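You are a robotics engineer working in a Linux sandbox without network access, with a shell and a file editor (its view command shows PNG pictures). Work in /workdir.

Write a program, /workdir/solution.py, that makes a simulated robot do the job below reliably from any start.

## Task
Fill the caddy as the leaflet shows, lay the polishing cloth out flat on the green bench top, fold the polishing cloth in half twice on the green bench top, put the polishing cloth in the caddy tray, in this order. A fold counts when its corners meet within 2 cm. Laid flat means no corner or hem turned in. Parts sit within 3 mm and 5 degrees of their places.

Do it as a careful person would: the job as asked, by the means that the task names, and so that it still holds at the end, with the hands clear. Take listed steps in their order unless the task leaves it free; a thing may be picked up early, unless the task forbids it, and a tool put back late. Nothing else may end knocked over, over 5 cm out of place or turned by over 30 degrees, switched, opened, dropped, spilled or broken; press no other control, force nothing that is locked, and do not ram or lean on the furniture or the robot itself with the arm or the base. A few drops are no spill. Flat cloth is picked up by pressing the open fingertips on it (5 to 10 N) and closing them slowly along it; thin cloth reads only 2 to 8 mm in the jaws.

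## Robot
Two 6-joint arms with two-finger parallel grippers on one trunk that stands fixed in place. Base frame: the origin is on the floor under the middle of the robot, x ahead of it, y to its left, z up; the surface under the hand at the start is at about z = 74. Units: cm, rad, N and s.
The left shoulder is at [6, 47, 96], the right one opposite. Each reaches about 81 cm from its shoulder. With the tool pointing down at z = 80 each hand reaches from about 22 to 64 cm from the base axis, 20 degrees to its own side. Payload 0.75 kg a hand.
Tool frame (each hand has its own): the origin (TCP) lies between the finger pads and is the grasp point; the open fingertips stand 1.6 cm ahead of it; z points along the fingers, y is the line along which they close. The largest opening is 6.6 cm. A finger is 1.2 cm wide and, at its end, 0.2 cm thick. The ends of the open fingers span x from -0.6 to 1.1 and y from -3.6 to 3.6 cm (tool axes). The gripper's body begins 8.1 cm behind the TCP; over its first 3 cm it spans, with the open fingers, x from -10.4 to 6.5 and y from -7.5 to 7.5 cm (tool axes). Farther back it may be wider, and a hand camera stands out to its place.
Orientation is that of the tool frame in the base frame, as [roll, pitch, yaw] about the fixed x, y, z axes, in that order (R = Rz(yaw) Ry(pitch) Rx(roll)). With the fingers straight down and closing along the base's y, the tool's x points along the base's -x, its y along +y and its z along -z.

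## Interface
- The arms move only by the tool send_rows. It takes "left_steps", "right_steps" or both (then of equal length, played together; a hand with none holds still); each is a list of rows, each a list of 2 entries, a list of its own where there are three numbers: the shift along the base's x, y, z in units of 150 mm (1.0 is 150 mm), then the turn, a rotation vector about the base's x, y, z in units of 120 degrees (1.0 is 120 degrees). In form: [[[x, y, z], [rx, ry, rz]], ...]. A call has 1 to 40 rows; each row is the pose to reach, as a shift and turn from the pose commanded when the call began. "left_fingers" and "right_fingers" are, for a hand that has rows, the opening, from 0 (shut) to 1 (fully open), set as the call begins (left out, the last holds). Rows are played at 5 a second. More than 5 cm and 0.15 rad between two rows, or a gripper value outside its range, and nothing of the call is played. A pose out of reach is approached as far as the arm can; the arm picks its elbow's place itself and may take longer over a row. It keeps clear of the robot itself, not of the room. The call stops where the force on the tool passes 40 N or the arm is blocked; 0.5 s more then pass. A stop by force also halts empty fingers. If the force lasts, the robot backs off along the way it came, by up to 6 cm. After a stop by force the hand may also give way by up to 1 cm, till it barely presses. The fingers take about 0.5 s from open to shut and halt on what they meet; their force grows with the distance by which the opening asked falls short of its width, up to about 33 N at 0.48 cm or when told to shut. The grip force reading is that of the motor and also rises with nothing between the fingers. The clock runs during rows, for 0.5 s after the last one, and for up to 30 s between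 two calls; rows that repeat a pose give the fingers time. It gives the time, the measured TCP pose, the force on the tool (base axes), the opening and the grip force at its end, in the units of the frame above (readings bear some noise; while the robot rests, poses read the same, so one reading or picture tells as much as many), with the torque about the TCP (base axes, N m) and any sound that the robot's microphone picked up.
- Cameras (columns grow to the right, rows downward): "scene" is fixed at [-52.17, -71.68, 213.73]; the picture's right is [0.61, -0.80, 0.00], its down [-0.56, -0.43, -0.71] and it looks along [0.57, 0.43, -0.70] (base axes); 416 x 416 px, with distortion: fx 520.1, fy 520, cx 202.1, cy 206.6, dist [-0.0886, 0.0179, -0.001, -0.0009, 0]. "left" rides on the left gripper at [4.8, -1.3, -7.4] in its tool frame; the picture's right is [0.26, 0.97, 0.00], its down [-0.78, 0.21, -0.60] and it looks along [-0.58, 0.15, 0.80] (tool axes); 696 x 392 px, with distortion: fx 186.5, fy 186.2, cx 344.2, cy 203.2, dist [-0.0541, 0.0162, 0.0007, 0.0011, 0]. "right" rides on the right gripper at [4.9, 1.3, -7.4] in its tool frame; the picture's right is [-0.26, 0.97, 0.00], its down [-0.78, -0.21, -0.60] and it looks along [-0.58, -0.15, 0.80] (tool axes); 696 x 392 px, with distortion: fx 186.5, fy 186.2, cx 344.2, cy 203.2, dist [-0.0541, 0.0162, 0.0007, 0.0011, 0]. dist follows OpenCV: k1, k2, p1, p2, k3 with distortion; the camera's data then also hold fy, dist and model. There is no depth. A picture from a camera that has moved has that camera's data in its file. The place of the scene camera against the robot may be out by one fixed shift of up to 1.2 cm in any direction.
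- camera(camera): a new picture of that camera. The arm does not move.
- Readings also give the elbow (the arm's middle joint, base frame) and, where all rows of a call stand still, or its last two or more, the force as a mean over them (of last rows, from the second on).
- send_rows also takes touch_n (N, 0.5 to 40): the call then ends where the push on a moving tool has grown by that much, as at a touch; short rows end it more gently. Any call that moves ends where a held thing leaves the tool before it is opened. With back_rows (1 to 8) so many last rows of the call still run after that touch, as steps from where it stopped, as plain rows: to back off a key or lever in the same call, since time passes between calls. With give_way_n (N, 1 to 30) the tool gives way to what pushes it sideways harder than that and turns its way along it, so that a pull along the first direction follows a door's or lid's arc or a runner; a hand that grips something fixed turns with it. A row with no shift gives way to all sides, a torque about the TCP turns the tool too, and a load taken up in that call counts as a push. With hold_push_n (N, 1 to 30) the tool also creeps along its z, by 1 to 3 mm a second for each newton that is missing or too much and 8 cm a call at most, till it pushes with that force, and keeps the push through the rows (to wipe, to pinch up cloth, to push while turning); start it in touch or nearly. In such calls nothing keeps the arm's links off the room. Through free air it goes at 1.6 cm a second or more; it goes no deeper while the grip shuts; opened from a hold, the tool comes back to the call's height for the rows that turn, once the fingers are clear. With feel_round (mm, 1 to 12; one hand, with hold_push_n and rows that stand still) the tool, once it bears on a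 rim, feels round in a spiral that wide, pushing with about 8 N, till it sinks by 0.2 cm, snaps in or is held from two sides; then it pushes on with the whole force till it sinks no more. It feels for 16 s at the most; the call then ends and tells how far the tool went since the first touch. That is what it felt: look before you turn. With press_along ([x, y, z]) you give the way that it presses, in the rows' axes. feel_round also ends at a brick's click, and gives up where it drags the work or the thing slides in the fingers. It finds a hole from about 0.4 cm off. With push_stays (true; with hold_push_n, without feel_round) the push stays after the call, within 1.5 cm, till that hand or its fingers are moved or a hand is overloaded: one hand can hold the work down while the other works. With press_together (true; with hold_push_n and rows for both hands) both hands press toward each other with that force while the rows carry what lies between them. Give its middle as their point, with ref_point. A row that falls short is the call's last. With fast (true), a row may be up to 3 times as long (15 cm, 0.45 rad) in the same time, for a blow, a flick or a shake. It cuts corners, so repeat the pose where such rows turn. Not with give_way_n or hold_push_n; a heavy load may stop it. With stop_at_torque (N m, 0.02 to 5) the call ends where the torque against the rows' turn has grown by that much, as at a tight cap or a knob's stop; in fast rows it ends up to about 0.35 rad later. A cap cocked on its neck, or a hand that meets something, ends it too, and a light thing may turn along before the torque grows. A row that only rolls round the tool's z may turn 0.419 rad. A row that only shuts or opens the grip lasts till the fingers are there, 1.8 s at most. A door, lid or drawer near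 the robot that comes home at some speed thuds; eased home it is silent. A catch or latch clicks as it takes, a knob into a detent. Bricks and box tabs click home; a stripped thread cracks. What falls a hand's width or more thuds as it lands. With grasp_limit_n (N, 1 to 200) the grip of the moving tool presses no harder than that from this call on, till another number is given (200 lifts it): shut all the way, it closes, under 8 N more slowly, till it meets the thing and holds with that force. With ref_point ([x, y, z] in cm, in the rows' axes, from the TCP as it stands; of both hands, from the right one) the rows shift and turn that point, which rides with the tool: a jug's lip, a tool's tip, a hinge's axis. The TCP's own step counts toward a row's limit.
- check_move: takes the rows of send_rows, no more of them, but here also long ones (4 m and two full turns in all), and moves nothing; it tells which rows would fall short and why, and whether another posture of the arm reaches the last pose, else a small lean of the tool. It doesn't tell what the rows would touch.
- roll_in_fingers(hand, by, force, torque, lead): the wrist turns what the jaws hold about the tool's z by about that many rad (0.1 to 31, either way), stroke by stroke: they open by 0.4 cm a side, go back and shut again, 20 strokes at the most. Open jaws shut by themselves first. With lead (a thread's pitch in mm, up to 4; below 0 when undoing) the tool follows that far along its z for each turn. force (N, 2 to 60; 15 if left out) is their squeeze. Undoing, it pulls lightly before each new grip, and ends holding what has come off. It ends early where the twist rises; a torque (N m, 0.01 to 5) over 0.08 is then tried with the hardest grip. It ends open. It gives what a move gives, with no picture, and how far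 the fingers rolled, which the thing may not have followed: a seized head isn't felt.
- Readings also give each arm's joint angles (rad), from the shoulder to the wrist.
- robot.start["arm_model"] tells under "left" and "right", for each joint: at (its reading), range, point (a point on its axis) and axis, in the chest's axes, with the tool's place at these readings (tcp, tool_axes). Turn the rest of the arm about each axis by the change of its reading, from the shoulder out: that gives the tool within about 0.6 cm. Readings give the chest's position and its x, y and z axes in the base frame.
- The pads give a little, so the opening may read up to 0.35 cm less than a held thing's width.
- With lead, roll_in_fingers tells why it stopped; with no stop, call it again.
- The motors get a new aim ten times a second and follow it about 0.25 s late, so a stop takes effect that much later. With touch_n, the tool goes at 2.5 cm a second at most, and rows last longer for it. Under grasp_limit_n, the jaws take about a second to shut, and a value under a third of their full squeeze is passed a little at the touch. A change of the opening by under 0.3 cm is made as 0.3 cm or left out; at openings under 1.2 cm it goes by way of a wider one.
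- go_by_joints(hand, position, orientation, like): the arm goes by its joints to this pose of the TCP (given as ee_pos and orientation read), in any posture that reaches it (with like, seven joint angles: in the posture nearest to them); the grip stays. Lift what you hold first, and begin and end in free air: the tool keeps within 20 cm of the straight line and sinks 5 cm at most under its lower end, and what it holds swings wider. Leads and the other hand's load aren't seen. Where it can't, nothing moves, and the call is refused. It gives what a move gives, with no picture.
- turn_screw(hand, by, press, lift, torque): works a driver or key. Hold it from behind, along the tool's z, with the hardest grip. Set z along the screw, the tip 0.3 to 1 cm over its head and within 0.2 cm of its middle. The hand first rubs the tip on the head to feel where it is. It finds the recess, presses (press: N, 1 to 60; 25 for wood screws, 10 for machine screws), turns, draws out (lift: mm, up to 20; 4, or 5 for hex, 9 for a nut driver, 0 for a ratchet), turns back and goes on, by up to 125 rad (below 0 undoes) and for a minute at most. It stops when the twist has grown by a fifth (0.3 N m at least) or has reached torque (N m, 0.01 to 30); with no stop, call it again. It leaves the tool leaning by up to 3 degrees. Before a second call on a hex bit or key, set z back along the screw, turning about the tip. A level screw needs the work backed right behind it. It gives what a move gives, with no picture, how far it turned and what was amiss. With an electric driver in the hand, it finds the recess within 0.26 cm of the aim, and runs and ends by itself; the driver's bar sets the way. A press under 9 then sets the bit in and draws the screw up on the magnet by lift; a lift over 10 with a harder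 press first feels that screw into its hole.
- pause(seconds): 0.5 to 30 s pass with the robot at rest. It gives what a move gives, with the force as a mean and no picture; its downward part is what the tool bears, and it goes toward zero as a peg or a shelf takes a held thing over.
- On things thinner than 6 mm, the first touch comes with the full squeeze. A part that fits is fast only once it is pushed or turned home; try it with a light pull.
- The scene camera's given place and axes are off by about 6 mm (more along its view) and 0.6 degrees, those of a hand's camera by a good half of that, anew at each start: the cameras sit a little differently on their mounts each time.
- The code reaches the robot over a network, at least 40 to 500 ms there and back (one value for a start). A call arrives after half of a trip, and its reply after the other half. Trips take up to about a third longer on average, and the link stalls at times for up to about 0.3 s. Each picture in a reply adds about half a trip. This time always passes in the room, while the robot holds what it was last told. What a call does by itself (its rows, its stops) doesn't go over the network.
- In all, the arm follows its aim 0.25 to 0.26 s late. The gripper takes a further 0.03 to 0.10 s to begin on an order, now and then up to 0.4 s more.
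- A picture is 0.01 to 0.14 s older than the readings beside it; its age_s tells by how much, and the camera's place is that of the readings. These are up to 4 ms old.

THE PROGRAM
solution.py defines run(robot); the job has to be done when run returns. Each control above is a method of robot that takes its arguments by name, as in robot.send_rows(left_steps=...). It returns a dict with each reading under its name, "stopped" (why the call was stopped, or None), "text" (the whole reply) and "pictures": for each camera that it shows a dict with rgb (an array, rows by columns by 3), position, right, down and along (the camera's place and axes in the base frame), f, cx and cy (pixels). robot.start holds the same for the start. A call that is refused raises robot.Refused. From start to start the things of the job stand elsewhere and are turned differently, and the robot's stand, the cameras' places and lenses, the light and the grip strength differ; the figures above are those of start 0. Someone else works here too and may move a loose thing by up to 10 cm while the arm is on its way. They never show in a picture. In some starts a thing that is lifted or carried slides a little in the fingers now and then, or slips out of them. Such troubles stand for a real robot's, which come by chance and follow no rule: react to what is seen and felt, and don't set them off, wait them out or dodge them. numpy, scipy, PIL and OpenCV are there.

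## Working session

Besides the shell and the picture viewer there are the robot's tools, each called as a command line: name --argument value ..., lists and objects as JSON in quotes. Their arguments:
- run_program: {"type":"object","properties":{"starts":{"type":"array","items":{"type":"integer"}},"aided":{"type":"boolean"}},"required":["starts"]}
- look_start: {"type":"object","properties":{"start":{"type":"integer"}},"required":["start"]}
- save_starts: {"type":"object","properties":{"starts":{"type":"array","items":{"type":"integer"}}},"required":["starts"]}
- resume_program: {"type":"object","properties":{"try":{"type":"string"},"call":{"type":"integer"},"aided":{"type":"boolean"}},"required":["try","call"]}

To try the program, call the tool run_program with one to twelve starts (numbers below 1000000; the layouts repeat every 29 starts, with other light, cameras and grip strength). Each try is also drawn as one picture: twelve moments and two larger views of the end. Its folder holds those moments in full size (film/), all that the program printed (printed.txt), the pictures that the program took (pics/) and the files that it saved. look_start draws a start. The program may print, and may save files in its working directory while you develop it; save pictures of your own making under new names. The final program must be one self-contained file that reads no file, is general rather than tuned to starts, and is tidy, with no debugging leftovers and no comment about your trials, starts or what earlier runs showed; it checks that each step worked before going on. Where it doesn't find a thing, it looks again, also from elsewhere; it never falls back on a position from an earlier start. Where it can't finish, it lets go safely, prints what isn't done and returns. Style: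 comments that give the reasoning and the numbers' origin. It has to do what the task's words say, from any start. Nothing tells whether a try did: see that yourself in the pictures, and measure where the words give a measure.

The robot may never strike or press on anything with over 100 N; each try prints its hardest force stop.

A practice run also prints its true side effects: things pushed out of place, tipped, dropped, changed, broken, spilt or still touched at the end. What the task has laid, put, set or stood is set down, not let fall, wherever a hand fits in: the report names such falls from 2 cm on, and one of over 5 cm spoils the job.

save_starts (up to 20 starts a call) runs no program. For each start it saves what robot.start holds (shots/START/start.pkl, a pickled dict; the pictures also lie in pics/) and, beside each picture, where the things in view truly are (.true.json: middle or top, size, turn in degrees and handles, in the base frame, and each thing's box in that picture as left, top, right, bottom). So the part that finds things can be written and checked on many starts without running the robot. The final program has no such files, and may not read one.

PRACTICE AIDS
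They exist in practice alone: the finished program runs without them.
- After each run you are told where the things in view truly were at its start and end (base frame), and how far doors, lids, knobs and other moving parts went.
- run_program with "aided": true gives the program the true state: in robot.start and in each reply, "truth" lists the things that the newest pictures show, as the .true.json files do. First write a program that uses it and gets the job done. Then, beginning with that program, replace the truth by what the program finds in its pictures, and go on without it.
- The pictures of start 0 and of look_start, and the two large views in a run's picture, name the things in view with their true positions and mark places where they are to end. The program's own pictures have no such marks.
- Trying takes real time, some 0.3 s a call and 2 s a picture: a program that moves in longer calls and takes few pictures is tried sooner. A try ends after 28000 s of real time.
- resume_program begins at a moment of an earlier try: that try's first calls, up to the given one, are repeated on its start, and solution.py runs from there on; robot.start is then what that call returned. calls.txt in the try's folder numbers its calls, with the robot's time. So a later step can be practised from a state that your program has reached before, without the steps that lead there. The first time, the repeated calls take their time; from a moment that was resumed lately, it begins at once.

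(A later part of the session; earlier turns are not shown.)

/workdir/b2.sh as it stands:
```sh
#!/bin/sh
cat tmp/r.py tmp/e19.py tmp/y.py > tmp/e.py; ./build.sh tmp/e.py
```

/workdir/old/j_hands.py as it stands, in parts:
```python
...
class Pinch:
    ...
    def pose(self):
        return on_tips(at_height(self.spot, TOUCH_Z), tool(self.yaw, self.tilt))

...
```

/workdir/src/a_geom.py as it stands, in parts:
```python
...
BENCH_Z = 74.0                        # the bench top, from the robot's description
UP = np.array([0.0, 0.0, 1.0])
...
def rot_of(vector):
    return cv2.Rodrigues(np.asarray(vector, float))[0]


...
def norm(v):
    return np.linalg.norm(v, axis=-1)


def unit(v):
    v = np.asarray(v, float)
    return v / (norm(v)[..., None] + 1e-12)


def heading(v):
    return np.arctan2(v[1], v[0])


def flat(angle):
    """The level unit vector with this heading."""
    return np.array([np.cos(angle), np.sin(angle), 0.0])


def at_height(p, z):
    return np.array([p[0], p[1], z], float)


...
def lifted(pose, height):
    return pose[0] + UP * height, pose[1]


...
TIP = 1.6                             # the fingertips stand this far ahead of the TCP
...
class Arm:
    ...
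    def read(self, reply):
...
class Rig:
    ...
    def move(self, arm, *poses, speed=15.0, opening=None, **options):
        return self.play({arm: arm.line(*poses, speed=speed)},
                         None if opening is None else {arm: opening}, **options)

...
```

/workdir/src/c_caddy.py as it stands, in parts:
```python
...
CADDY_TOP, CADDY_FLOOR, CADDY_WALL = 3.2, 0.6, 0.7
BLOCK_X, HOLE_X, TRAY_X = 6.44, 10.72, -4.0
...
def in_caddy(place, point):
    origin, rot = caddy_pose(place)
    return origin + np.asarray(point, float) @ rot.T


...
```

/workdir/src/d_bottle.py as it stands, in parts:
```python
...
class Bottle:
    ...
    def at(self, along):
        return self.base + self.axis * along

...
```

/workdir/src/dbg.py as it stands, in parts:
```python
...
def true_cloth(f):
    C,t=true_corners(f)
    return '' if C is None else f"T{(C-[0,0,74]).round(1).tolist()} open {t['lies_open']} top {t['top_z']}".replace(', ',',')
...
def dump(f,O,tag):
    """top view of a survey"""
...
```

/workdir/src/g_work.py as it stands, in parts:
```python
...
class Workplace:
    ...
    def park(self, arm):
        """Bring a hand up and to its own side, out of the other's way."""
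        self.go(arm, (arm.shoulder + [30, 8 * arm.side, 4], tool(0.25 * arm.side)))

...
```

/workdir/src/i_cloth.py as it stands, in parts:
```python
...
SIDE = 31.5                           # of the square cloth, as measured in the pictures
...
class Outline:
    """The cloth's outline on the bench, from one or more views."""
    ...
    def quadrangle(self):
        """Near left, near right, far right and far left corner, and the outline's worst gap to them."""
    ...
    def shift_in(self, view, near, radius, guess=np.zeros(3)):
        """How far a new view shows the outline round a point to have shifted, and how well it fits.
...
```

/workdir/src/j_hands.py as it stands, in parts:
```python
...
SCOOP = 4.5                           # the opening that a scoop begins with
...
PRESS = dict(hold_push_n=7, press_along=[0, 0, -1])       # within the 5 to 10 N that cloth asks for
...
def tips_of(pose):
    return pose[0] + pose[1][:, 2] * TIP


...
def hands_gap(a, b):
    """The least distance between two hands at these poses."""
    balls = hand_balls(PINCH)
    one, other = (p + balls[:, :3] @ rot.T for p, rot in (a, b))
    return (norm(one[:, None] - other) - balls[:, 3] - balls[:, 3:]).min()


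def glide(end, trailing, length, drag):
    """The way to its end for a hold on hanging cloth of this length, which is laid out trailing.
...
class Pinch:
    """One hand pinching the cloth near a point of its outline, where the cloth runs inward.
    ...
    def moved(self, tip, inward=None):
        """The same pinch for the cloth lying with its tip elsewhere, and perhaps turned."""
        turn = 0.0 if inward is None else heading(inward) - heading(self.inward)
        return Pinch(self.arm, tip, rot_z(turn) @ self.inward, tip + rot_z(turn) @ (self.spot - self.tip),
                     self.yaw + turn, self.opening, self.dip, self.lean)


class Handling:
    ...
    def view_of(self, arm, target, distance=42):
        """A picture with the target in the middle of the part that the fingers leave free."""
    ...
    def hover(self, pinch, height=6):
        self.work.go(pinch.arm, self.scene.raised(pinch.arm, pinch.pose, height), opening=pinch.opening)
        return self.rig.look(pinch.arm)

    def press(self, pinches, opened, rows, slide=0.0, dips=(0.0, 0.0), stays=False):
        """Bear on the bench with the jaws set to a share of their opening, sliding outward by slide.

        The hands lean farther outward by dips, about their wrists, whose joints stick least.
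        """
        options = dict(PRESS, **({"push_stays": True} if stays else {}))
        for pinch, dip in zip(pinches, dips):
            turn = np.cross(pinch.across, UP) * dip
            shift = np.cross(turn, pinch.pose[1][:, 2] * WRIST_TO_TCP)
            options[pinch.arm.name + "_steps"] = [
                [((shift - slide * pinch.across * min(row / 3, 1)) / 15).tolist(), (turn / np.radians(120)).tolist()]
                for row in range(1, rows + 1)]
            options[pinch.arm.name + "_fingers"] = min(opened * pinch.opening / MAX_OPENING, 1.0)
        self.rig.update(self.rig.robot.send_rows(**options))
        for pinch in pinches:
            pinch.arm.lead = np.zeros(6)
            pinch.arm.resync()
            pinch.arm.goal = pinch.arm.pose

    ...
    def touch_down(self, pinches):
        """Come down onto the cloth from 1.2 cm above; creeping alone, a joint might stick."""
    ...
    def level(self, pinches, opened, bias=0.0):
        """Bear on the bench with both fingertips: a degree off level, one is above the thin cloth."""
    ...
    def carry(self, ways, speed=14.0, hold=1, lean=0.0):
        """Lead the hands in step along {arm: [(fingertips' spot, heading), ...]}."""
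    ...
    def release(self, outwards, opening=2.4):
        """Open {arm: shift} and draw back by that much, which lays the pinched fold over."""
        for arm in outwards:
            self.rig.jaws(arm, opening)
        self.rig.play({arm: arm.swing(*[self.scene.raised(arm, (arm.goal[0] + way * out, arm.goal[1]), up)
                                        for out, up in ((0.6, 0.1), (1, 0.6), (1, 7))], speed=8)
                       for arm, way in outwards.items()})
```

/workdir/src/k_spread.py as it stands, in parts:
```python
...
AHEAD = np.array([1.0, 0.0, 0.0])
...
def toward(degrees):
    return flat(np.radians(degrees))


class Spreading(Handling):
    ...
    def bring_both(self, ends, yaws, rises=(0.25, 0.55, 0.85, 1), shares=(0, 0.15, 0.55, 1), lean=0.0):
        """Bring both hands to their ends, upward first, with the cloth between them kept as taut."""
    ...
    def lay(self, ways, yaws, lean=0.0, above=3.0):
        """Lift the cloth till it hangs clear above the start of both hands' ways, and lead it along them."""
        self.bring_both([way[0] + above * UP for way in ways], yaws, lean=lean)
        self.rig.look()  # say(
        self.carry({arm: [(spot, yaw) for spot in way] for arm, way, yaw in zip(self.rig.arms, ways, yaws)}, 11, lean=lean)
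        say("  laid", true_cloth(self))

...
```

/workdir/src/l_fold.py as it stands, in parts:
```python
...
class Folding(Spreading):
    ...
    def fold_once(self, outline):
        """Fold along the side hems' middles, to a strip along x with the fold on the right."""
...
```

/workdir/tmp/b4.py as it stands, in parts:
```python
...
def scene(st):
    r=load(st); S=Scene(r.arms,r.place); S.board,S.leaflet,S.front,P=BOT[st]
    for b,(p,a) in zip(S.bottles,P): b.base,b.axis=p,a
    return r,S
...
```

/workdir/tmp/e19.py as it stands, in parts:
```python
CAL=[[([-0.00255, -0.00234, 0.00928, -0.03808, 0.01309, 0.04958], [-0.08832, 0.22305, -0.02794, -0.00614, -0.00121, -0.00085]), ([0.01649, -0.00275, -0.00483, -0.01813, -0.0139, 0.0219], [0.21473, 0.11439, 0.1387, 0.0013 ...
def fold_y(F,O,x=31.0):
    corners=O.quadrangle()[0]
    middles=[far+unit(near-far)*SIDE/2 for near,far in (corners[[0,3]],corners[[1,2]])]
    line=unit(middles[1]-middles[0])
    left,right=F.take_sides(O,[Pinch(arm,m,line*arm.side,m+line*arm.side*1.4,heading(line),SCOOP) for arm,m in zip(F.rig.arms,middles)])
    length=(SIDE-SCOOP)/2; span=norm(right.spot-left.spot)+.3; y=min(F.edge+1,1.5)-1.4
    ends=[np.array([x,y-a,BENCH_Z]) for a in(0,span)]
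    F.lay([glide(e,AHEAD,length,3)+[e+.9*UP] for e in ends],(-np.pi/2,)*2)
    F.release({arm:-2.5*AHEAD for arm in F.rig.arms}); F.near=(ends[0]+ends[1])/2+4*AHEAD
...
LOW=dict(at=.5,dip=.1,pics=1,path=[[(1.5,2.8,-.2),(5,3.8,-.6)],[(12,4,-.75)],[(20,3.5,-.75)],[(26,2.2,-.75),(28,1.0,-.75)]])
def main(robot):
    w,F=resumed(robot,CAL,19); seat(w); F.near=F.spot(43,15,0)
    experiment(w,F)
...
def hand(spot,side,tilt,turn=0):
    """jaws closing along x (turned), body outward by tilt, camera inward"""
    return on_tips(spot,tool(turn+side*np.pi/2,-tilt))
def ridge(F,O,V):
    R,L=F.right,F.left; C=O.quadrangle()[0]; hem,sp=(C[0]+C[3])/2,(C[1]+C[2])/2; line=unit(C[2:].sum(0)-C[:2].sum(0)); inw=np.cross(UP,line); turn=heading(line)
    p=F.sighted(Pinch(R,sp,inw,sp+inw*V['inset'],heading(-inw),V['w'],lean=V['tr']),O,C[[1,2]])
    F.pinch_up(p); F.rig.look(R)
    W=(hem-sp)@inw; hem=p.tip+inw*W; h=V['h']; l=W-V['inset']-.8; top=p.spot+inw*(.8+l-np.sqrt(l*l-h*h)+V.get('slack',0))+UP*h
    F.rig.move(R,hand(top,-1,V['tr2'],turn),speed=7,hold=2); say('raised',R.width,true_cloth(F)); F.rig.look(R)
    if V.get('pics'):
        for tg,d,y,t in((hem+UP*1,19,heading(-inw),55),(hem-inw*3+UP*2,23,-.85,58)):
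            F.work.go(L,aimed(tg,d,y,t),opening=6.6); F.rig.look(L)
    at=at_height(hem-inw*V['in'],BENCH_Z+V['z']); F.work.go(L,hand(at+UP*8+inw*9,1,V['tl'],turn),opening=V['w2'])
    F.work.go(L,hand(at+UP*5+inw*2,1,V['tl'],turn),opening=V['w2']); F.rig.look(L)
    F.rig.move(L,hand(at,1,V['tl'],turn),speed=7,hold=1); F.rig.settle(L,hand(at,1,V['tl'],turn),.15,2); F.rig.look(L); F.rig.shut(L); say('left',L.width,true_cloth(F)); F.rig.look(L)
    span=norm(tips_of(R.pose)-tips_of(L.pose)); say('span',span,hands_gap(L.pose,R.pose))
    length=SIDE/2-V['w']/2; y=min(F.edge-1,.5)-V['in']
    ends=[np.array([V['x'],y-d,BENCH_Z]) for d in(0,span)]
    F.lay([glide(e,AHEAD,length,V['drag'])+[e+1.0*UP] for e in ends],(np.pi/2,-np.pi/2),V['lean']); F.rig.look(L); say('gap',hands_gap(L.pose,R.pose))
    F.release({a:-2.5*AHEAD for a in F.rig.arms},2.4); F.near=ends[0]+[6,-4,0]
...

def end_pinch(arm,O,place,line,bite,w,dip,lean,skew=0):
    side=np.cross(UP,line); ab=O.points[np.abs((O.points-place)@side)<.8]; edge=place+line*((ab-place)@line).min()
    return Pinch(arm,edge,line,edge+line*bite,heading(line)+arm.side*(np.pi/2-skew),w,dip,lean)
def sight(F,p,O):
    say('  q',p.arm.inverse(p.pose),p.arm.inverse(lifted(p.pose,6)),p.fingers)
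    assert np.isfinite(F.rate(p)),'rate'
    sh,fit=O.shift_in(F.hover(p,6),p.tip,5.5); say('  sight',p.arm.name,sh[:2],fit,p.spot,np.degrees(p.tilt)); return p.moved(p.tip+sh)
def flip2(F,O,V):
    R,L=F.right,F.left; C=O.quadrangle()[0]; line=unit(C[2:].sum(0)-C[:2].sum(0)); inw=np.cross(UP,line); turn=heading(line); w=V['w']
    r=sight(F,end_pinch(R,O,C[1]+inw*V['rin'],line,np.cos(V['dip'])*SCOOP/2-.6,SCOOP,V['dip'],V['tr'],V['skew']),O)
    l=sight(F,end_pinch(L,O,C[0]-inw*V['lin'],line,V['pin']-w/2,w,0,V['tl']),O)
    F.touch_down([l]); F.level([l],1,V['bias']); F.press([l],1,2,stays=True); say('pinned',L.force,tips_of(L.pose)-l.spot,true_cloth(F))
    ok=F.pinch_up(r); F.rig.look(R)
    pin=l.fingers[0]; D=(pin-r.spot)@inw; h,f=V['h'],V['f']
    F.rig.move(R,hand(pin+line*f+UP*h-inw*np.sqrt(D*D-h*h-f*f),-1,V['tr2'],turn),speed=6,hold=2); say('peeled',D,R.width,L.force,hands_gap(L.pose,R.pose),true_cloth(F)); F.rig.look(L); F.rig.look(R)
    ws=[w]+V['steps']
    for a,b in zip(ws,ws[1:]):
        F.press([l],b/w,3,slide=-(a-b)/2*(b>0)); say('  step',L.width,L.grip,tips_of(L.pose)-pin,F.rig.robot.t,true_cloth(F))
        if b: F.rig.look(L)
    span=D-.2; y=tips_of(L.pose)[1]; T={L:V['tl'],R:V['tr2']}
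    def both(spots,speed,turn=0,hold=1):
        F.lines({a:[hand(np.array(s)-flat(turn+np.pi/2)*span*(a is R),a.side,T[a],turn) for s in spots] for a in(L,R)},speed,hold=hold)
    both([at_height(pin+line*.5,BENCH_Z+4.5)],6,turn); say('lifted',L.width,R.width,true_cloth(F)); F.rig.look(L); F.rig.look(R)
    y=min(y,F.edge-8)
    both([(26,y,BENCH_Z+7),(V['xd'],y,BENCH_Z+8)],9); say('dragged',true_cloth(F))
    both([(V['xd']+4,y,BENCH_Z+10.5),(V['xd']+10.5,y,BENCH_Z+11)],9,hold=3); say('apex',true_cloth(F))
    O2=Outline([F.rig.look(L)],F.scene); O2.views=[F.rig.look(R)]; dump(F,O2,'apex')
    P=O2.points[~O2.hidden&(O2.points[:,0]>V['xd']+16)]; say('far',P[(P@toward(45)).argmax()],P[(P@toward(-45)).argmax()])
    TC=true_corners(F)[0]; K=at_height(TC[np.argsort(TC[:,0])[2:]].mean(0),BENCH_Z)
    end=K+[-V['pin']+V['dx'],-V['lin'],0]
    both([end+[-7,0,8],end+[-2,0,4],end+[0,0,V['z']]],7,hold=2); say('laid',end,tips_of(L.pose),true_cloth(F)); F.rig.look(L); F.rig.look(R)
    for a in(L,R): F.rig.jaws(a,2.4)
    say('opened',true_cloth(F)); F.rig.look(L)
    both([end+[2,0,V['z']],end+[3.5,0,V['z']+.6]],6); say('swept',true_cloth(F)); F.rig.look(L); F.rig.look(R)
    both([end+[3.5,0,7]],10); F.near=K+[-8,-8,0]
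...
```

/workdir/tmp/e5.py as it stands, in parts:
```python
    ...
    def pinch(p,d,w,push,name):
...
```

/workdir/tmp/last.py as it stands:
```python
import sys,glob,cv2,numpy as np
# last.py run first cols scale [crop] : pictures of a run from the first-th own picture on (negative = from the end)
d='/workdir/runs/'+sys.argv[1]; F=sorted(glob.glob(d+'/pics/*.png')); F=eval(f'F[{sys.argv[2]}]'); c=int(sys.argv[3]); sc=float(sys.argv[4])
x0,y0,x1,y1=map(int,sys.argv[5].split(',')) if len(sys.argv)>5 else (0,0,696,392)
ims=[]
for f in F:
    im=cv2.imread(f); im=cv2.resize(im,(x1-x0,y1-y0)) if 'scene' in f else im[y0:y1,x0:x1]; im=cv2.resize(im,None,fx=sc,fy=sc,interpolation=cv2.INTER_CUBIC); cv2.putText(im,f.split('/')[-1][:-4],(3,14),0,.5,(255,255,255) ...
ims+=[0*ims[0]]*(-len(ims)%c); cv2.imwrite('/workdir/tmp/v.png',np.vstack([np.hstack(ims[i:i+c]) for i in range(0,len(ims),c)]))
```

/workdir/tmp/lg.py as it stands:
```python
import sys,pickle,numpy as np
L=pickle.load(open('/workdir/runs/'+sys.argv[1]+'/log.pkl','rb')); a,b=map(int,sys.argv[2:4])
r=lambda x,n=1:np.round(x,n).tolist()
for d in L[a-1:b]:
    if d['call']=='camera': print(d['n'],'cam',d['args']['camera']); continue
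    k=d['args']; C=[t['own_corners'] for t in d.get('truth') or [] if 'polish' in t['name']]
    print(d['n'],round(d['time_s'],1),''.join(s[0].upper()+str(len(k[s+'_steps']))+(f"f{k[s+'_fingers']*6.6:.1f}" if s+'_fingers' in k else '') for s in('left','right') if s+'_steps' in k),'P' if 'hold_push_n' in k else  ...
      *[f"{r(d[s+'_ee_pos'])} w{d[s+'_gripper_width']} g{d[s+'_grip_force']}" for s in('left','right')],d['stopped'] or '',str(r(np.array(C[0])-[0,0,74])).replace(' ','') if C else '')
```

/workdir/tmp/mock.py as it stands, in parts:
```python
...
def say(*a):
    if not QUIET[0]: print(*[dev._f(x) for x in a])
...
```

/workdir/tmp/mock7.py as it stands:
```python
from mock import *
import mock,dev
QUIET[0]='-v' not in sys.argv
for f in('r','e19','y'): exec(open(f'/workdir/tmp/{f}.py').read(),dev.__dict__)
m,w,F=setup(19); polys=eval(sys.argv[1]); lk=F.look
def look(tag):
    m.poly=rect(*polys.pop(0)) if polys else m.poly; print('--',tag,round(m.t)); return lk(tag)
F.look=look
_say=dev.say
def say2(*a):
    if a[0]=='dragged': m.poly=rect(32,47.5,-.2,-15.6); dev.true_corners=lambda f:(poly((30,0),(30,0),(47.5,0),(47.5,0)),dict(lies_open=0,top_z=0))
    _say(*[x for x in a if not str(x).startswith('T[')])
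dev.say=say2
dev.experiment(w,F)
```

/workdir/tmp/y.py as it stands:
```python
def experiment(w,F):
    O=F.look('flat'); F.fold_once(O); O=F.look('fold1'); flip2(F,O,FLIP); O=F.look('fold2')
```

```bash
cd /workdir
cp tmp/e19.py old/e19_029.py
python3 - <<'E'
s=open('src/j_hands.py').read()
s=s.replace('def press(self, pinches, opened, rows, slide=0.0, dips=(0.0, 0.0), stays=False):','def press(self, pinches, opened, rows, slide=0.0, dips=(0.0, 0.0), sink=0.0, **options):')
s=s.replace('options = dict(PRESS, **({"push_stays": True} if stays else {}))','options = {**PRESS, **options}')
s=s.replace('shift - slide * pinch.across * min(row / 3, 1))','shift - (slide * pinch.across + sink * UP) * min(row / 3, 1))')
open('src/j_hands.py','w').write(s)
s=open('tmp/e19.py').read()
s=s[:s.index('def fold_y')]+s[s.index('def main'):s.index('def ridge')]+s[s.index('def end_pinch'):s.index('def flip2')]+'''
def tipz(p):
    a=p.arm; P,R=a.pose; s=-np.sign(R[:,1]@p.across); t=min((P+R@[x,s*a.width/2,TIP] for x in(-.6,1.1)),key=lambda t:t[2])
    return [float((t-p.tip)@p.inward),float(t[2]-74),a.width,float(a.force[2])]
def scoop(F,ps,mode,pics=1):
    F.touch_down(ps); F.press(ps,1,5); say('  down',[tipz(p) for p in ps])
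    if mode=='shove':
        F.press(ps,1,4,slide=-1.8); say('  shoved',[tipz(p) for p in ps])
        if pics: F.rig.look(ps[0].arm)
        F.press(ps,0,4)
    elif mode=='slow':
        F.press(ps,0,10,sink=.7,grasp_limit_n=7); say('  slow',[tipz(p) for p in ps]); F.press(ps,0,2,grasp_limit_n=200)
    elif mode=='steps':
        for w in(3.5,2.5,1.5):
            F.press(ps,w/ps[0].opening,3,sink=.15); say('  step',[tipz(p) for p in ps])
            if pics: F.rig.look(ps[0].arm)
        F.press(ps,0,3)
    else: F.press(ps,0,4)
    say('  shut',mode,[tipz(p) for p in ps],F.rig.robot.t)
def trial(F,O,share,mode,dip):
    L=F.left; C=O.quadrangle()[0]; line=unit(C[3]-C[0]); inward=np.cross(line,UP); place=C[0]+(C[3]-C[0])*share
    ab=O.points[np.abs((O.points-place)@line)<1]; edge=place+inward*((ab-place)@inward).min()
    p=Pinch(L,edge,inward,edge+inward*(np.cos(dip)*SCOOP/2-.6),heading(line),SCOOP,dip)
    p=p.moved(p.tip+inward*(O.shift_in(F.hover(p,6),p.tip,6)[0]@inward)); say('TRIAL',mode,dip,p.spot,p.tilt)
    scoop(F,[p],mode); at=L.pose
    F.rig.move(L,(at[0]+UP*2.2+inward*1.0,at[1]),speed=6,hold=1); F.rig.look(L); say('  up',L.width,true_cloth(F))
    F.rig.move(L,(p.pose[0]+UP*.1,at[1]),speed=6,hold=1); F.release({L:-2.6*inward}); F.rig.look(L)
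def flip2(F,O,V):
    R,L=F.right,F.left; C=O.quadrangle()[0]; line=unit(C[2:].sum(0)-C[:2].sum(0)); inw=np.cross(UP,line); turn=heading(line); w=V['w']
    l=sight(F,end_pinch(L,O,C[0]-inw*V['lin'],line,V['pin']-w/2,w,0,V['tl']),O)
    r=sight(F,end_pinch(R,O,C[1]+inw*1.8,line,np.cos(V['dip'])*SCOOP/2-.6,SCOOP,V['dip'],V['tr'],V['skew']),O); r=r.moved(r.tip-inw*(1.8-V['rin']))
    F.touch_down([l]); F.level([l],1,V['bias']); F.press([l],1,2,push_stays=True); say('pinned',L.force,tips_of(L.pose)-l.spot,true_cloth(F))
    scoop(F,[r],V['mode']); F.rig.move(R,lifted(r.pose,2),speed=6); F.rig.look(R)
    pin=at_height(tips_of(L.pose)+line*w/2,BENCH_Z); arm=r.hold-pin; span=norm(arm)-.3; u=-inw*np.cos(V['a'])+line*np.sin(V['a'])
    F.rig.move(R,*[hand(pin+rot_of(-u*f*V['phi'])@unit(arm)*span+UP*.3,-1,V['tr2'],turn) for f in(.35,.7,1)],speed=7,hold=2); say('peeled',span,tips_of(R.pose)-pin,R.width,L.force,hands_gap(L.pose,R.pose),true_cloth(F)); F.rig.look(L); F.rig.look(R)
    ws=[w]+V['steps']
    for a,b in zip(ws,ws[1:]):
        F.press([l],b/w,3,slide=-(a-b)/2*(b>0)); say('  step',L.width,L.grip,tips_of(L.pose)-pin,F.rig.robot.t,true_cloth(F))
        if b: F.rig.look(L)
    def both(spots,speed,hold=1,turn=0):
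        F.carry({a:[(np.array(s)-flat(turn+np.pi/2)*span*(a is R),turn+a.side*np.pi/2) for s in spots] for a in(L,R)},speed,hold,V['lean'])
    both([at_height(pin+line*1.5,BENCH_Z+6)],7,turn=turn); say('lifted',L.width,R.width,true_cloth(F)); F.rig.look(L); F.rig.look(R)
    y=min(pin[1],F.edge-6)
    both([(26,y,BENCH_Z+8),(V['xd'],y,BENCH_Z+10.5)],9); say('dragged',true_cloth(F))
    both([(V['xd']+4,y,BENCH_Z+12),(V['xd']+10,y,BENCH_Z+11.5)],9,hold=3); say('apex',true_cloth(F))
    O2=Outline([F.rig.look(L)],F.scene); O2.views=[F.rig.look(R)]; dump(F,O2,'apex')
    P=O2.points[~O2.hidden&(O2.points[:,0]>V['xd']+16)]; K=at_height(P[(P@toward(45)).argmax()],BENCH_Z); say('far',K,P[(P@toward(-45)).argmax()])
    end=K+[-V['pin']+V['dx'],-V['lin'],0]
    both([end+[-7,0,8],end+[-2,0,4],end+[0,0,V['z']]],7,hold=2); say('laid',end,tips_of(L.pose),true_cloth(F)); F.rig.look(L); F.rig.look(R)
    F.release({a:3*AHEAD for a in(L,R)}); say('released',true_cloth(F)); F.near=K+[-8,-8,0]
FLIP=dict(w=4.0,rin=.7,lin=2.3,pin=2.2,dip=.17,skew=.08,tr=.15,tr2=.27,tl=.45,bias=.025,a=.7,phi=1.3,steps=[2.9,1.8,0],xd=22.5,dx=-.3,z=1.0,mode='steps',lean=.45)
def tray(F,O):
    R,L=F.right,F.left; C=O.quadrangle()[0]; line=unit(np.cross(C[0]-C[1],UP)); inw=np.cross(UP,line); dip=.19
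    ps=[sight(F,end_pinch(a,O,c-inw*a.side*2.0,line,np.cos(dip)*5/2-.6,5,dip,t,.08*(a is R)),O) for a,c,t in((L,C[0],.45),(R,C[1],.15))]
    scoop(F,ps,'plain'); span=norm(ps[0].spot-ps[1].spot); length=SIDE/2-1.9; yaws=(np.pi/2,-np.pi/2)
    F.carry({a:[(at_height(tips_of(a.pose)+AHEAD*ah,BENCH_Z+up),y) for ah,up in((.5,3),(3,9),(9,20))] for a,y in zip((L,R),yaws)},10,lean=.45); say('hanging',L.width,R.width,true_cloth(F)); F.rig.look()
    cd=F.scene.caddy; ends=[in_caddy(cd,(TRAY_X-SIDE/4+1.9-.7,a.side*span/2-.7,CADDY_FLOOR)) for a in(L,R)]
    F.lay([glide(e,flat(cd[2]),length,2)+[e+1.3*UP] for e in ends],yaws,.45,6); F.rig.look(L)
    F.release({a:-1.6*AHEAD for a in(L,R)},1.8); say('in tray',true_cloth(F)); F.work.park(R); F.view_of(L,in_caddy(cd,(TRAY_X,0,0)),26)
'''
open('tmp/e19.py','w').write(s)
open('tmp/y.py','w').write('''def experiment(w,F):
    O=F.look('flat'); F.fold_once(O); O=F.look('fold1'); F.work.park(F.right)
    trial(F,O,.56,'shove',.15); trial(F,O,.36,'slow',.15); say('after trials',true_cloth(F))
    flip2(F,O,FLIP); O=F.look('fold2'); tray(F,O)
''')
E
./b2.sh; cd tmp;  python3 mock7.py "[(28.6,60,3.6,-27.8),(28.3,59.8,.8,-14.6),(31,47,-1,-16.5)]" -v 2>&1 | tail -n +14 | cut -c1-170 | uniq | grep -v "gap left 0.[5-9]"
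```

```text
TRIAL shove 0.15 [45.95, -0.82, 74.2] 0.21
  down [[-0.6, -0.05, 4.5, 9.0]]
  shoved [[1.2, -0.05, 4.5, 9.0]]
  shut shove [[3.33, 0.27, 0.2, 9.0]] 79.3
  MOCK limit left 0 [ 0.91  1.19  0.51 -0.08  1.19  0.94]
  up 0.2
TRIAL slow 0.15 [39.63, -0.83, 74.2] 0.0
  down [[-0.6, -0.05, 4.5, 9.0]]
  slow [[1.53, -0.43, 0.2, 9.0]]
  shut slow [[1.53, -0.43, 0.2, 9.0]] 97.5
  up 0.2
after trials
  q [1.05, 0.71, 1.64, 0.52, 0.45, 2.19] [1.05, 0.58, 1.64, 0.41, 0.57, 2.31] [[30.4, -1.34, 74.2], [26.4, -1.33, 74.2]]
  sight left [0.2, -0.2] 0.9399999976158142 [28.4, -1.34, 74.2] 25.78
  q [0.99, 0.49, 2.02, -0.1, 0.42, 2.56] [0.99, 0.34, 2.0, -0.07, 0.58, 2.53] [[32.06, -12.68, 74.2], [27.57, -13.02, 74.2]]
  sight right [0.2, 0.0] 0.949999988079071 [29.81, -12.85, 74.2] 8.59
   level [1.43]
   level [-0.0]
pinned [0, 0, 9] [0.48, -0.54, 0.11]
  down [[-0.57, -0.08, 4.5, 9.0]]
  step [[-0.08, -0.15, 3.5, 9.0]]
  step [[0.41, -0.21, 2.5, 9.0]]
  step [[0.9, -0.28, 1.5, 9.0]]
  shut steps [[1.54, -0.17, 0.2, 9.0]] 129.6
peeled 11.61 [3.58, -7.12, 8.37] 0.2 [0, 0, 9] 3.32
  step 2.9 20 [-1.45, 0.01, 0.31] 135.3
  step 1.8 20 [-0.9, 0.0, 0.31] 136.6
  step 0.2 20 [-0.9, 0.0, 0.31] 137.9
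lifted 0.2 0.2
dragged
apex
far [47.51, -0.4, 74.0] [47.3, -15.54, 74.1]
laid [45.01, -2.7, 74.0] [45.01, -2.7, 75.0]
released
-- fold2 157
LOOK fold2 100 167.6 1 0.26 [16.09, 15.62, 16.14, 15.75] 0.23
  q [1.06, 0.75, 1.55, 0.18, 0.37, 2.43] [1.06, 0.62, 1.54, 0.14, 0.49, 2.48] [[35.35, -2.98, 74.2], [30.35, -2.98, 74.2]]
  sight left [0.0, 0.0] 0.9900000095367432 [32.85, -2.98, 74.2] 25.78
  q [0.9, 0.49, 2.01, -0.09, 0.4, 2.46] [0.9, 0.34, 2.0, -0.07, 0.57, 2.43] [[35.35, -14.4, 74.2], [30.36, -14.8, 74.2]]
  MOCK hands 0.3 [ 35.26 -11.83  87.62]
  sight right [0.0, 0.2] 0.9700000286102295 [32.85, -14.6, 74.2] 8.59
  down [[-0.6, -0.05, 5.0, 9.0], [-0.57, -0.08, 5.0, 9.0]]
  shut plain [[1.76, 0.4, 0.2, 9.0], [1.78, 0.37, 0.2, 9.0]] 185.0
hanging 0.2 0.2
  hang 193.8 [90.0, -90.0] 11.42
  MOCK straight left 0.1 [33.84 24.41 78.33] [0.68 0.27 2.41 0.   0.01 2.25]
  laid
  MOCK straight left 0.4 [33.09 24.45 77.34] [ 0.69  0.3   2.43  0.   -0.04  2.26]
  MOCK straight left 0.2 [31.43 24.26 78.45] [ 0.73  0.24  2.47  0.36 -0.02  1.94]
in tray
```

```bash
cd /workdir; sed -i "s/trial(F,O,.56,'shove',.15); trial(F,O,.36,'slow',.15)/trial(F,O,.48,'shove',.15); trial(F,O,.30,'slow',.15)/" tmp/y.py; sed -i "s/for e in ends\],yaws,.45,6)/for e in ends],yaws,.1,6)/; s/for a,c,t in((L,C\[0\],.45),(R,C\[1\],.15))\]/for a,c,t in((R,C[1],.15),(L,C[0],.45))][::-1]/" tmp/e19.py; ./b2.sh; cd tmp;  python3 mock7.py "[(28.6,60,3.6,-27.8),(28.3,59.8,.8,-14.6),(31,47,-1,-16.5)]" -v 2>&1 | tail -n +14 | cut -c1-170 | uniq | grep -v "gap left 0.[5-9]" | grep -E "MOCK|TRIAL|Error|hang"
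```

```text
TRIAL shove 0.15 [43.42, -0.82, 74.2] 0.07
TRIAL slow 0.15 [37.73, -0.82, 74.2] 0.0
hanging 0.2 0.2
  MOCK hands -1.5 [44.32 -5.63 96.2 ]
  hang 194.6 [90.0, -90.0] 11.42
  MOCK hands 1.0 [33.39 12.09 77.4 ]
  MOCK hands 1.0 [33.5  24.11 77.49]
  MOCK hands 1.0 [33.39 12.09 77.4 ]
  MOCK hands 0.9 [31.83 12.18 81.43]
```

```bash
cd /workdir; python3 - <<'E'
s=open('tmp/e19.py').read()
s=s.replace("F.lay([glide(e,flat(cd[2]),length,2)+[e+1.3*UP] for e in ends],yaws,.1,6); F.rig.look(L)","ways=[glide(e,flat(cd[2]),length,2)+[e+1.3*UP] for e in ends]; F.bring_both([w[0]+6*UP for w in ways],yaws,lean=.45); F.rig.look()\n    F.carry({a:[(s,y) for s in w] for a,w,y in zip((L,R),ways,yaws)},11,lean=.22); say('laid',true_cloth(F)); F.rig.look(L)")
open('tmp/e19.py','w').write(s)
E
./b2.sh; cd tmp;  python3 mock7.py "[(28.6,60,3.6,-27.8),(28.3,59.8,.8,-14.6),(31,47,-1,-16.5)]" -v 2>&1 | tail -n +14 | cut -c1-170 | uniq | grep -v "gap left 0.[5-9]" | grep -E "MOCK|TRIAL|Error|hang"
```

```text
TRIAL shove 0.15 [43.42, -0.82, 74.2] 0.07
TRIAL slow 0.15 [37.73, -0.82, 74.2] 0.0
hanging 0.2 0.2
  hang 193.8 [90.0, -90.0] 11.42
  MOCK hands 1.8 [33.38 12.07 77.39]
  MOCK hands 1.8 [33.36 24.23 77.46]
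  MOCK hands 1.8 [33.38 12.07 77.39]
  MOCK hands 1.6 [31.81 12.14 79.93]
```

resume_program --try "026_start482" --call 117 --aided true

```text
start 482: the program ran to its end; ended at 403 s after 64 calls; force stops 0; side effects: none; picture: runs/030_start482/film.png
truly, at the start (base frame, cm): lemon oil bottle middle [50.4, 42.7, 79.9], turned 168.0 degrees; paste wax jar middle [51.6, 35.4, 78.2], turned -148.0 degrees; nut lubricant stick middle [36.6, 48.6, 75.0], turned -3.0 degrees; lacquer gloss bottle middle [57.1, 50.9, 75.6], turned 176.0 degrees; string cleaner bottle middle [66.1, 36.6, 76.6], turned 118.0 degrees; polishing cloth middle [43.0, -33.9, 76.1], its own corners [[38.2, -29.5, 74.1], [34.2, -37.4, 74.4], [49.4, -34.6, 74.1], [48.4, -23.7, 74.1]], 21% lying open; green bench top top [64.8, -1.5, 74.0], turned 90.0 degrees; caddy tray top [40.3, 19.0, 74.6], turned -90.0 degrees; care caddy middle [44.3, 19.0, 75.6], turned -90.0 degrees; brown work board middle [45.9, 38.4, 74.6], turned -94.0 degrees; caddy leaflet middle [78.0, 25.5, 87.3], turned -92.0 degrees
truly, at the end (base frame, cm): lemon oil bottle middle [50.4, 42.7, 79.9], turned 168.0 degrees; paste wax jar middle [51.6, 35.4, 78.2], turned -148.0 degrees; nut lubricant stick middle [36.6, 48.6, 75.0], turned -3.0 degrees; lacquer gloss bottle middle [57.1, 50.9, 75.6], turned 176.0 degrees; string cleaner bottle middle [66.1, 36.6, 76.6], turned 118.0 degrees; polishing cloth middle [42.3, -5.2, 74.3], its own corners [[58.9, 0.2, 74.1], [29.7, 5.2, 74.1], [26.2, 1.0, 74.6], [56.9, 0.8, 74.2]], 49% lying open; green bench top top [64.8, -1.5, 74.0], turned 90.0 degrees; caddy tray top [40.3, 19.0, 74.6], turned -90.0 degrees; care caddy middle [44.3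, 19.0, 75.6], turned -90.0 degrees; folded red t-shirt middle [46.2, -64.4, 76.9], turned -89.0 degrees; folded red t-shirt middle [47.9, -63.9, 74.9], turned -91.0 degrees; brown work board middle [45.9, 38.4, 74.6], turned -94.0 degrees
EXC pinch(L,O,C[0]-inw*V['lin'],line,V['pin']-w/2,w,0,V['tl']),O)
  File "solution.py", line 2660, in sight
    assert np.isfinite(F.rate(p)),'rate'
           ~~~~~~~~~~~^^^^^^^^^^^
AssertionError: rate
```

```bash
cd /workdir; cat runs/030_start482/log.txt | cut -c1-220 | tail -32 | head -22; python3 tmp/last.py 030_start482 "-8:" 4 1.5 180,20,510,290
```

```text
  hang 333.3 [0.0, 0.0] 28.56 T[[60.0,3.6,4.3],[29.1,3.3,3.0],[26.5,3.4,3.5],[57.5,0.9,0.1]] open 0.15 top 92.7
  laid T[[60.3,-0.8,0.1],[29.1,1.0,0.1],[27.0,-1.8,0.5],[58.2,0.8,0.3]] open 0.48 top 76.7
LOOK fold1 33 355.9 2 0.5 [33.58, 14.39, 31.86, 16.1] 2.02 T[[60.2,-1.6,0.1],[28.8,0.5,0.1],[26.7,-2.0,0.5],[58.0,-0.0,0.3]] open 0.51 top 77.1
TRIAL shove 0.15 [42.16, -1.93, 74.2] 0.07
  down [[-0.48, 0.22, 4.59, 10.3]]
  shoved [[0.67, 0.19, 4.66, 8.8]]
  shut shove [[3.19, 0.45, 0.44, 9.3]] 375.0
  up 0.41 T[[58.8,-0.9,0.1],[30.1,1.0,0.1],[27.0,-1.5,0.3],[56.4,0.2,0.1]] open 0.45 top 77.8
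TRIAL slow 0.15 [36.12, 0.28, 74.2] 0.0
  down [[-0.64, 0.22, 4.59, 10.2]]
  slow [[0.01, 0.23, 2.92, 11.2]]
  shut slow [[1.2, 0.37, 0.7, 11.2]] 395.9
  up 0.22 T[[58.9,1.2,0.1],[31.6,3.6,0.1],[26.6,0.8,0.5],[57.0,1.6,0.3]] open 0.46 top 77.7
after trials T[[59.0,1.1,0.1],[29.8,5.7,0.1],[26.3,1.5,0.6],[57.0,1.6,0.2]] open 0.49 top 76.2
  q [1.1, 0.71, 1.64, 0.51, 0.45, 2.22] [1.1, 0.58, 1.63, 0.4, 0.57, 2.34] [[28.42, -2.41, 74.2], [24.42, -2.29, 74.2]]
Traceback (most recent call last):
  File "solution.py", line 2582, in run
    try: main(spy)
         ~~~~^^^^^
  File "solution.py", line 2649, in main
    experiment(w,F)
    ~~~~~~~~~~^^^^^
```

View /workdir/tmp/v.png

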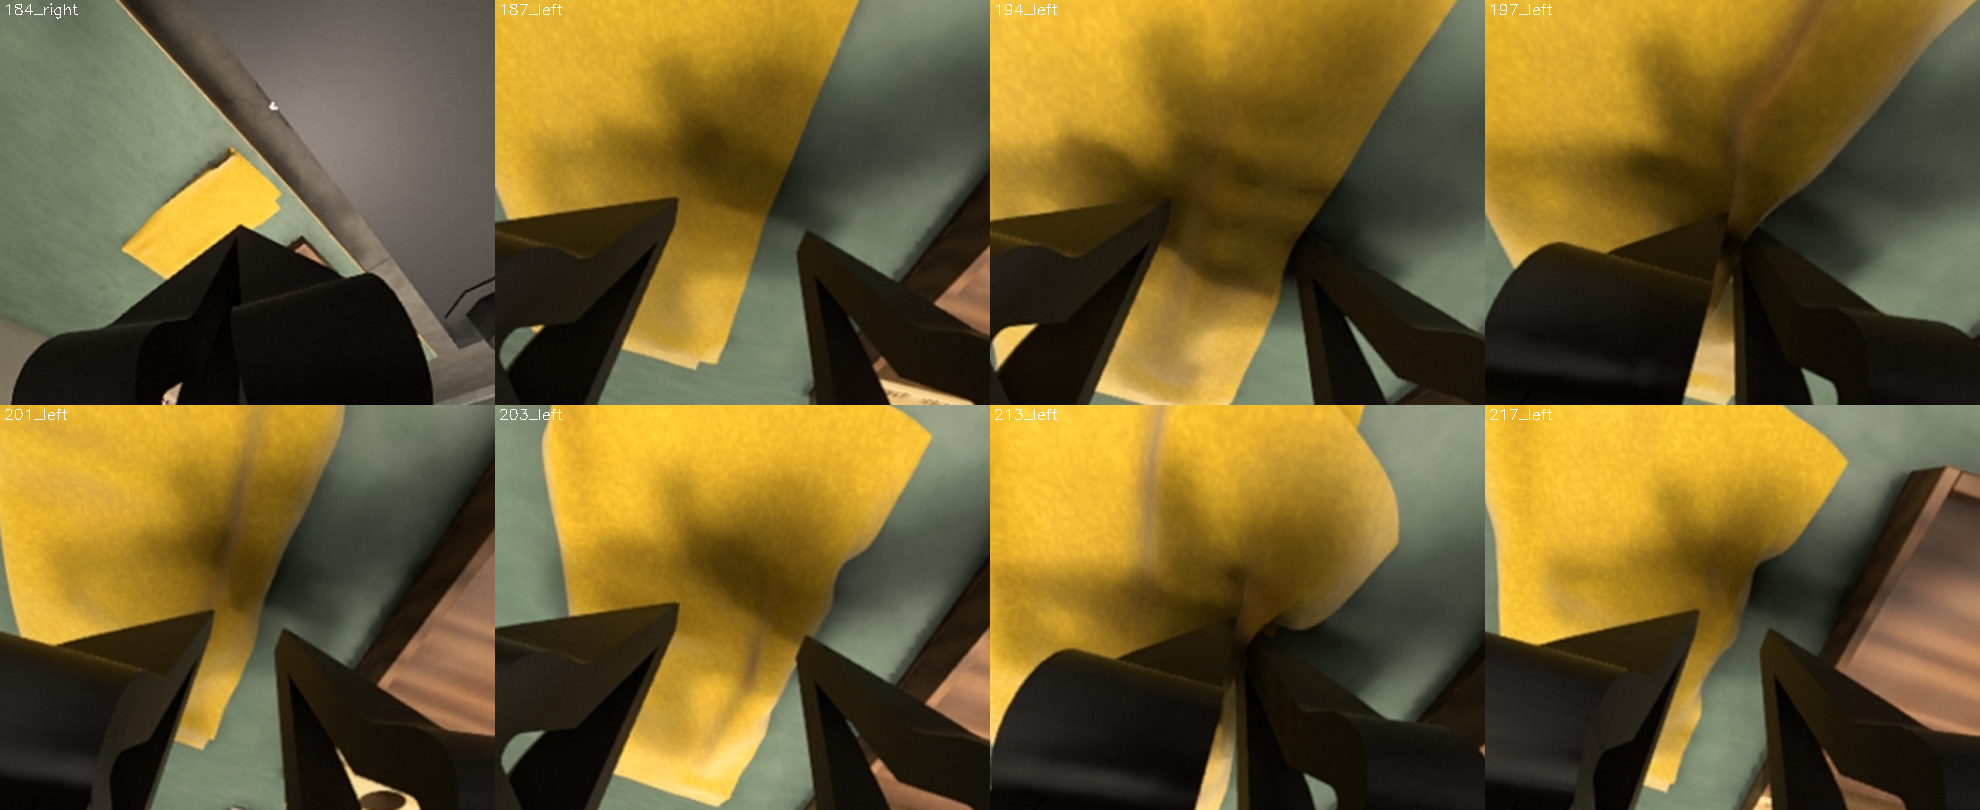

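```bash
cd /workdir; for r in 029 030; do head -12 runs/${r}_start482/log.txt | cut -c1-230; echo; done; python3 tmp/lg.py 030_start482 12 26 | cut -c1-220; python3 tmp/lg.py 029_start482 12 26 | cut -c1-220
```

```text
LOOK flat 9 297.2 3 1.0 [31.64, 31.36, 31.46, 30.87] 0.37 T[[60.4,-27.2,0.1],[59.8,3.6,0.3],[28.6,3.6,0.1],[28.8,-27.9,0.1]] open 0.98 top 75.0
  sighted right 11 [0.4, -0.4] [0.8, -0.2] -0.2 [0.949999988079071, 0.9599999785423279] [44.01, -26.39, 74.2] 0.0
  sighted left 13 [0.2, 0.0] [0.8, -0.2] 0.0 [0.9399999976158142, 0.949999988079071] [43.75, 1.92, 74.2] 4.01
   level [-0.58, 0.76]
   level [-0.04, 0.65]
   level [-0.16, 0.41]
   level [-0.04, 0.13]
  pressed [[[0.1, -0.27, 0.11], 9.7], [[0.2, 0.05, 0.18], 9.8]]
  shut [[[0.02, -0.46, 0.11], 0.59, 1.8], [[-0.17, 0.22, 0.18], 0.3, 4.2]]
  up [0.22, 0.3] 326.7 T[[58.3,-27.2,0.1],[57.5,3.9,0.3],[30.2,3.6,0.1],[30.4,-27.9,0.1]] open 0.89 top 76.6
  hang 333.1 [0.0, 0.0] 28.51 T[[59.1,3.9,1.9],[28.0,3.7,3.0],[27.8,3.4,3.1],[59.1,3.7,1.3]] open 0.08 top 92.7
  laid T[[59.1,1.0,0.8],[28.3,1.4,0.4],[27.9,0.6,0.4],[59.4,0.8,0.6]] open 0.47 top 77.5

LOOK flat 9 297.3 3 1.0 [31.55, 31.28, 31.57, 31.04] 0.46 T[[60.4,-27.2,0.1],[59.8,3.6,0.3],[28.6,3.6,0.1],[28.8,-27.9,0.1]] open 0.98 top 75.0
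  sighted right 11 [0.4, -0.4] [0.8, 0.0] -0.21 [0.9399999976158142, 0.949999988079071] [44.12, -26.43, 74.2] 0.0
  sighted left 13 [0.4, 0.0] [0.8, 0.0] 0.0 [0.949999988079071, 0.9300000071525574] [43.73, 1.92, 74.2] 4.01
   level [0.21, 0.71]
   level [0.16, 0.58]
   level [0.05, 0.42]
   level [0.05, 0.42]
  pressed [[[0.12, 0.2, 0.13], 10.2], [[0.21, 0.03, 0.17], 8.2]]
  shut [[[0.1, -0.03, 0.1], 0.59, 2.9], [[0.06, 0.08, 0.17], 0.26, 20.2]]
  up [0.26, 0.22] 326.9 T[[56.9,-28.8,0.1],[58.4,2.8,0.3],[30.5,3.6,0.1],[30.4,-27.9,0.1]] open 0.87 top 76.4
  hang 333.3 [0.0, 0.0] 28.56 T[[60.0,3.6,4.3],[29.1,3.3,3.0],[26.5,3.4,3.5],[57.5,0.9,0.1]] open 0.15 top 92.7
  laid T[[60.3,-0.8,0.1],[29.1,1.0,0.1],[27.0,-1.8,0.5],[58.2,0.8,0.3]] open 0.48 top 76.7

12 308.7 L21f4.5  [43.2, 1.2, 83.1] w4.37 g0.0 [43.1, -27.5, 83.8] w4.48 g0.1  [[59.9,-28.1,0.1],[59.7,2.7,0.3],[28.5,3.1,0.1],[28.3,-28.4,0.1]]
13 cam left
14 311.0 L7R7  [44.1, 0.3, 77.0] w4.37 g0.1 [44.4, -27.6, 76.8] w4.48 g0.1  [[59.9,-28.1,0.1],[59.7,2.7,0.3],[28.5,3.1,0.1],[28.3,-28.4,0.1]]
15 312.1 L2  [44.0, 0.3, 77.4] w4.37 g0.1 [44.4, -27.6, 76.9] w4.48 g0.1  [[59.9,-28.1,0.1],[59.7,2.7,0.3],[28.5,3.1,0.1],[28.3,-28.4,0.1]]
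16 313.8 L5R5  [44.0, 0.7, 76.3] w4.37 g0.1 [44.7, -27.5, 75.8] w4.48 g0.0  [[59.9,-28.1,0.1],[59.7,2.7,0.3],[28.5,3.1,0.1],[28.3,-28.4,0.1]]
17 315.2 L4f4.5R4f4.5 P [44.1, 0.7, 76.3] w4.37 g0.1 [44.7, -27.5, 75.7] w4.48 g0.2  [[59.9,-28.1,0.1],[59.7,2.7,0.3],[28.5,3.1,0.1],[28.3,-28.4,0.1]]
18 316.4 L3f4.5R3f4.5 P [44.2, 0.6, 76.3] w4.37 g0.5 [44.7, -27.5, 75.8] w4.44 g0.1  [[59.9,-28.1,0.1],[59.7,2.7,0.3],[28.5,3.1,0.1],[28.3,-28.4,0.1]]
19 317.7 L3f4.5R3f4.5 P [44.2, 0.6, 76.3] w4.37 g0.2 [44.7, -27.5, 75.7] w4.44 g0.1  [[59.9,-28.1,0.1],[59.7,2.7,0.3],[28.5,3.1,0.1],[28.3,-28.4,0.1]]
20 319.0 L3f4.5R3f4.5 P [44.2, 0.6, 76.3] w4.37 g0.5 [44.7, -27.5, 75.8] w4.48 g0.6  [[59.9,-28.1,0.1],[59.7,2.7,0.3],[28.5,3.1,0.1],[28.3,-28.4,0.1]]
21 325.2 L4f0.0R4f0.0 P [44.2, 0.4, 76.3] w0.59 g2.9 [44.5, -27.4, 75.8] w0.26 g20.2  [[57.7,-29.1,0.1],[58.4,2.5,0.3],[30.5,3.1,0.1],[30.0,-28.4,0.1]]
22 326.9 L5R5  [43.9, 0.7, 76.8] w0.26 g20.2 [43.7, -27.6, 76.8] w0.22 g20.1  [[56.4,-29.6,0.1],[58.3,1.9,0.3],[30.4,3.1,0.1],[29.9,-28.4,0.1]]
23 333.3 L28R28  [30.0, 2.4, 93.2] w0.26 g20.0 [57.9, 1.8, 90.1] w0.22 g20.5  [[59.9,2.7,4.3],[29.0,2.8,3.0],[26.4,2.9,3.5],[57.4,0.0,0.1]]
24 cam scene
25 338.5 L21R21  [29.3, -13.2, 76.6] w0.22 g20.5 [57.8, -14.6, 77.3] w0.22 g20.0  [[60.2,-1.7,0.1],[29.0,0.5,0.1],[26.8,-2.3,0.5],[58.1,-0.1,0.3]]
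26 340.0 L3f2.4  [29.2, -13.7, 77.0] w2.29 g0.2 [57.9, -14.6, 77.3] w0.22 g20.3  [[60.2,-1.7,0.1],[29.1,0.5,0.1],[26.8,-2.3,0.5],[58.1,-0.2,0.3]]
12 308.7 L21f4.5  [43.3, 1.1, 83.2] w4.37 g0.0 [43.1, -27.6, 83.7] w4.48 g0.0  [[59.9,-28.1,0.1],[59.7,2.7,0.3],[28.5,3.1,0.1],[28.3,-28.4,0.1]]
13 cam left
14 311.0 L7R7  [43.9, 0.2, 77.2] w4.37 g0.1 [44.3, -27.5, 76.9] w4.48 g0.1  [[59.9,-28.1,0.1],[59.7,2.7,0.3],[28.5,3.1,0.1],[28.3,-28.4,0.1]]
15 312.1 L2  [43.9, 0.4, 77.0] w4.37 g0.1 [44.3, -27.5, 76.9] w4.48 g0.1  [[59.9,-28.1,0.1],[59.7,2.7,0.3],[28.5,3.1,0.1],[28.3,-28.4,0.1]]
16 313.1 L2  [44.1, 0.4, 77.7] w4.37 g0.0 [44.3, -27.5, 76.9] w4.48 g0.1  [[59.9,-28.1,0.1],[59.7,2.7,0.3],[28.5,3.1,0.1],[28.3,-28.4,0.1]]
17 314.8 L5R5  [44.1, 0.1, 76.5] w4.37 g0.0 [44.6, -27.4, 75.8] w4.48 g0.7  [[59.9,-28.1,0.1],[59.7,2.7,0.3],[28.5,3.1,0.1],[28.3,-28.4,0.1]]
18 316.2 L4f4.5R4f4.5 P [44.1, 0.1, 76.3] w4.37 g0.0 [44.6, -27.4, 75.8] w4.48 g0.0  [[59.9,-28.1,0.1],[59.7,2.7,0.3],[28.5,3.1,0.1],[28.3,-28.4,0.1]]
19 317.5 L3f4.5R3f4.5 P [44.1, 0.1, 76.3] w4.37 g0.1 [44.6, -27.4, 75.8] w4.44 g0.2  [[59.9,-28.1,0.1],[59.7,2.7,0.3],[28.5,3.1,0.1],[28.3,-28.4,0.1]]
20 318.8 L3f4.5R3f4.5 P [44.1, 0.1, 76.3] w4.37 g0.2 [44.6, -27.4, 75.8] w4.48 g0.2  [[59.8,-28.1,0.1],[59.7,2.7,0.3],[28.5,3.1,0.1],[28.3,-28.4,0.1]]
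21 325.0 L4f0.0R4f0.0 P [44.0, -0.1, 76.3] w0.59 g1.8 [44.2, -27.2, 75.8] w0.3 g4.2  [[58.0,-28.6,0.1],[57.8,2.8,0.3],[30.1,3.1,0.1],[30.0,-28.4,0.2]]
22 326.7 L5R5  [43.2, 0.6, 76.6] w0.22 g20.2 [43.7, -27.5, 76.9] w0.3 g4.7  [[57.8,-28.1,0.1],[57.4,3.0,0.3],[30.1,3.1,0.1],[29.9,-28.4,0.1]]
23 333.1 L28R28  [30.3, 2.4, 93.1] w0.22 g19.7 [57.8, 1.7, 90.1] w0.3 g4.3  [[59.0,3.0,1.9],[27.9,3.2,3.0],[27.7,2.9,3.1],[59.0,2.8,1.3]]
24 cam scene
25 338.4 L21R21  [29.4, -13.3, 76.6] w0.22 g20.2 [57.7, -14.3, 77.5] w0.3 g4.4  [[59.0,0.1,0.8],[28.2,0.9,0.4],[27.8,0.1,0.4],[59.3,-0.1,0.6]]
26 339.9 L3f2.4  [29.2, -13.7, 77.0] w2.29 g0.0 [57.7, -14.4, 77.4] w0.3 g4.2  [[59.1,-0.1,0.8],[28.2,1.0,0.4],[27.8,0.2,0.5],[59.3,-0.2,0.6]]
```

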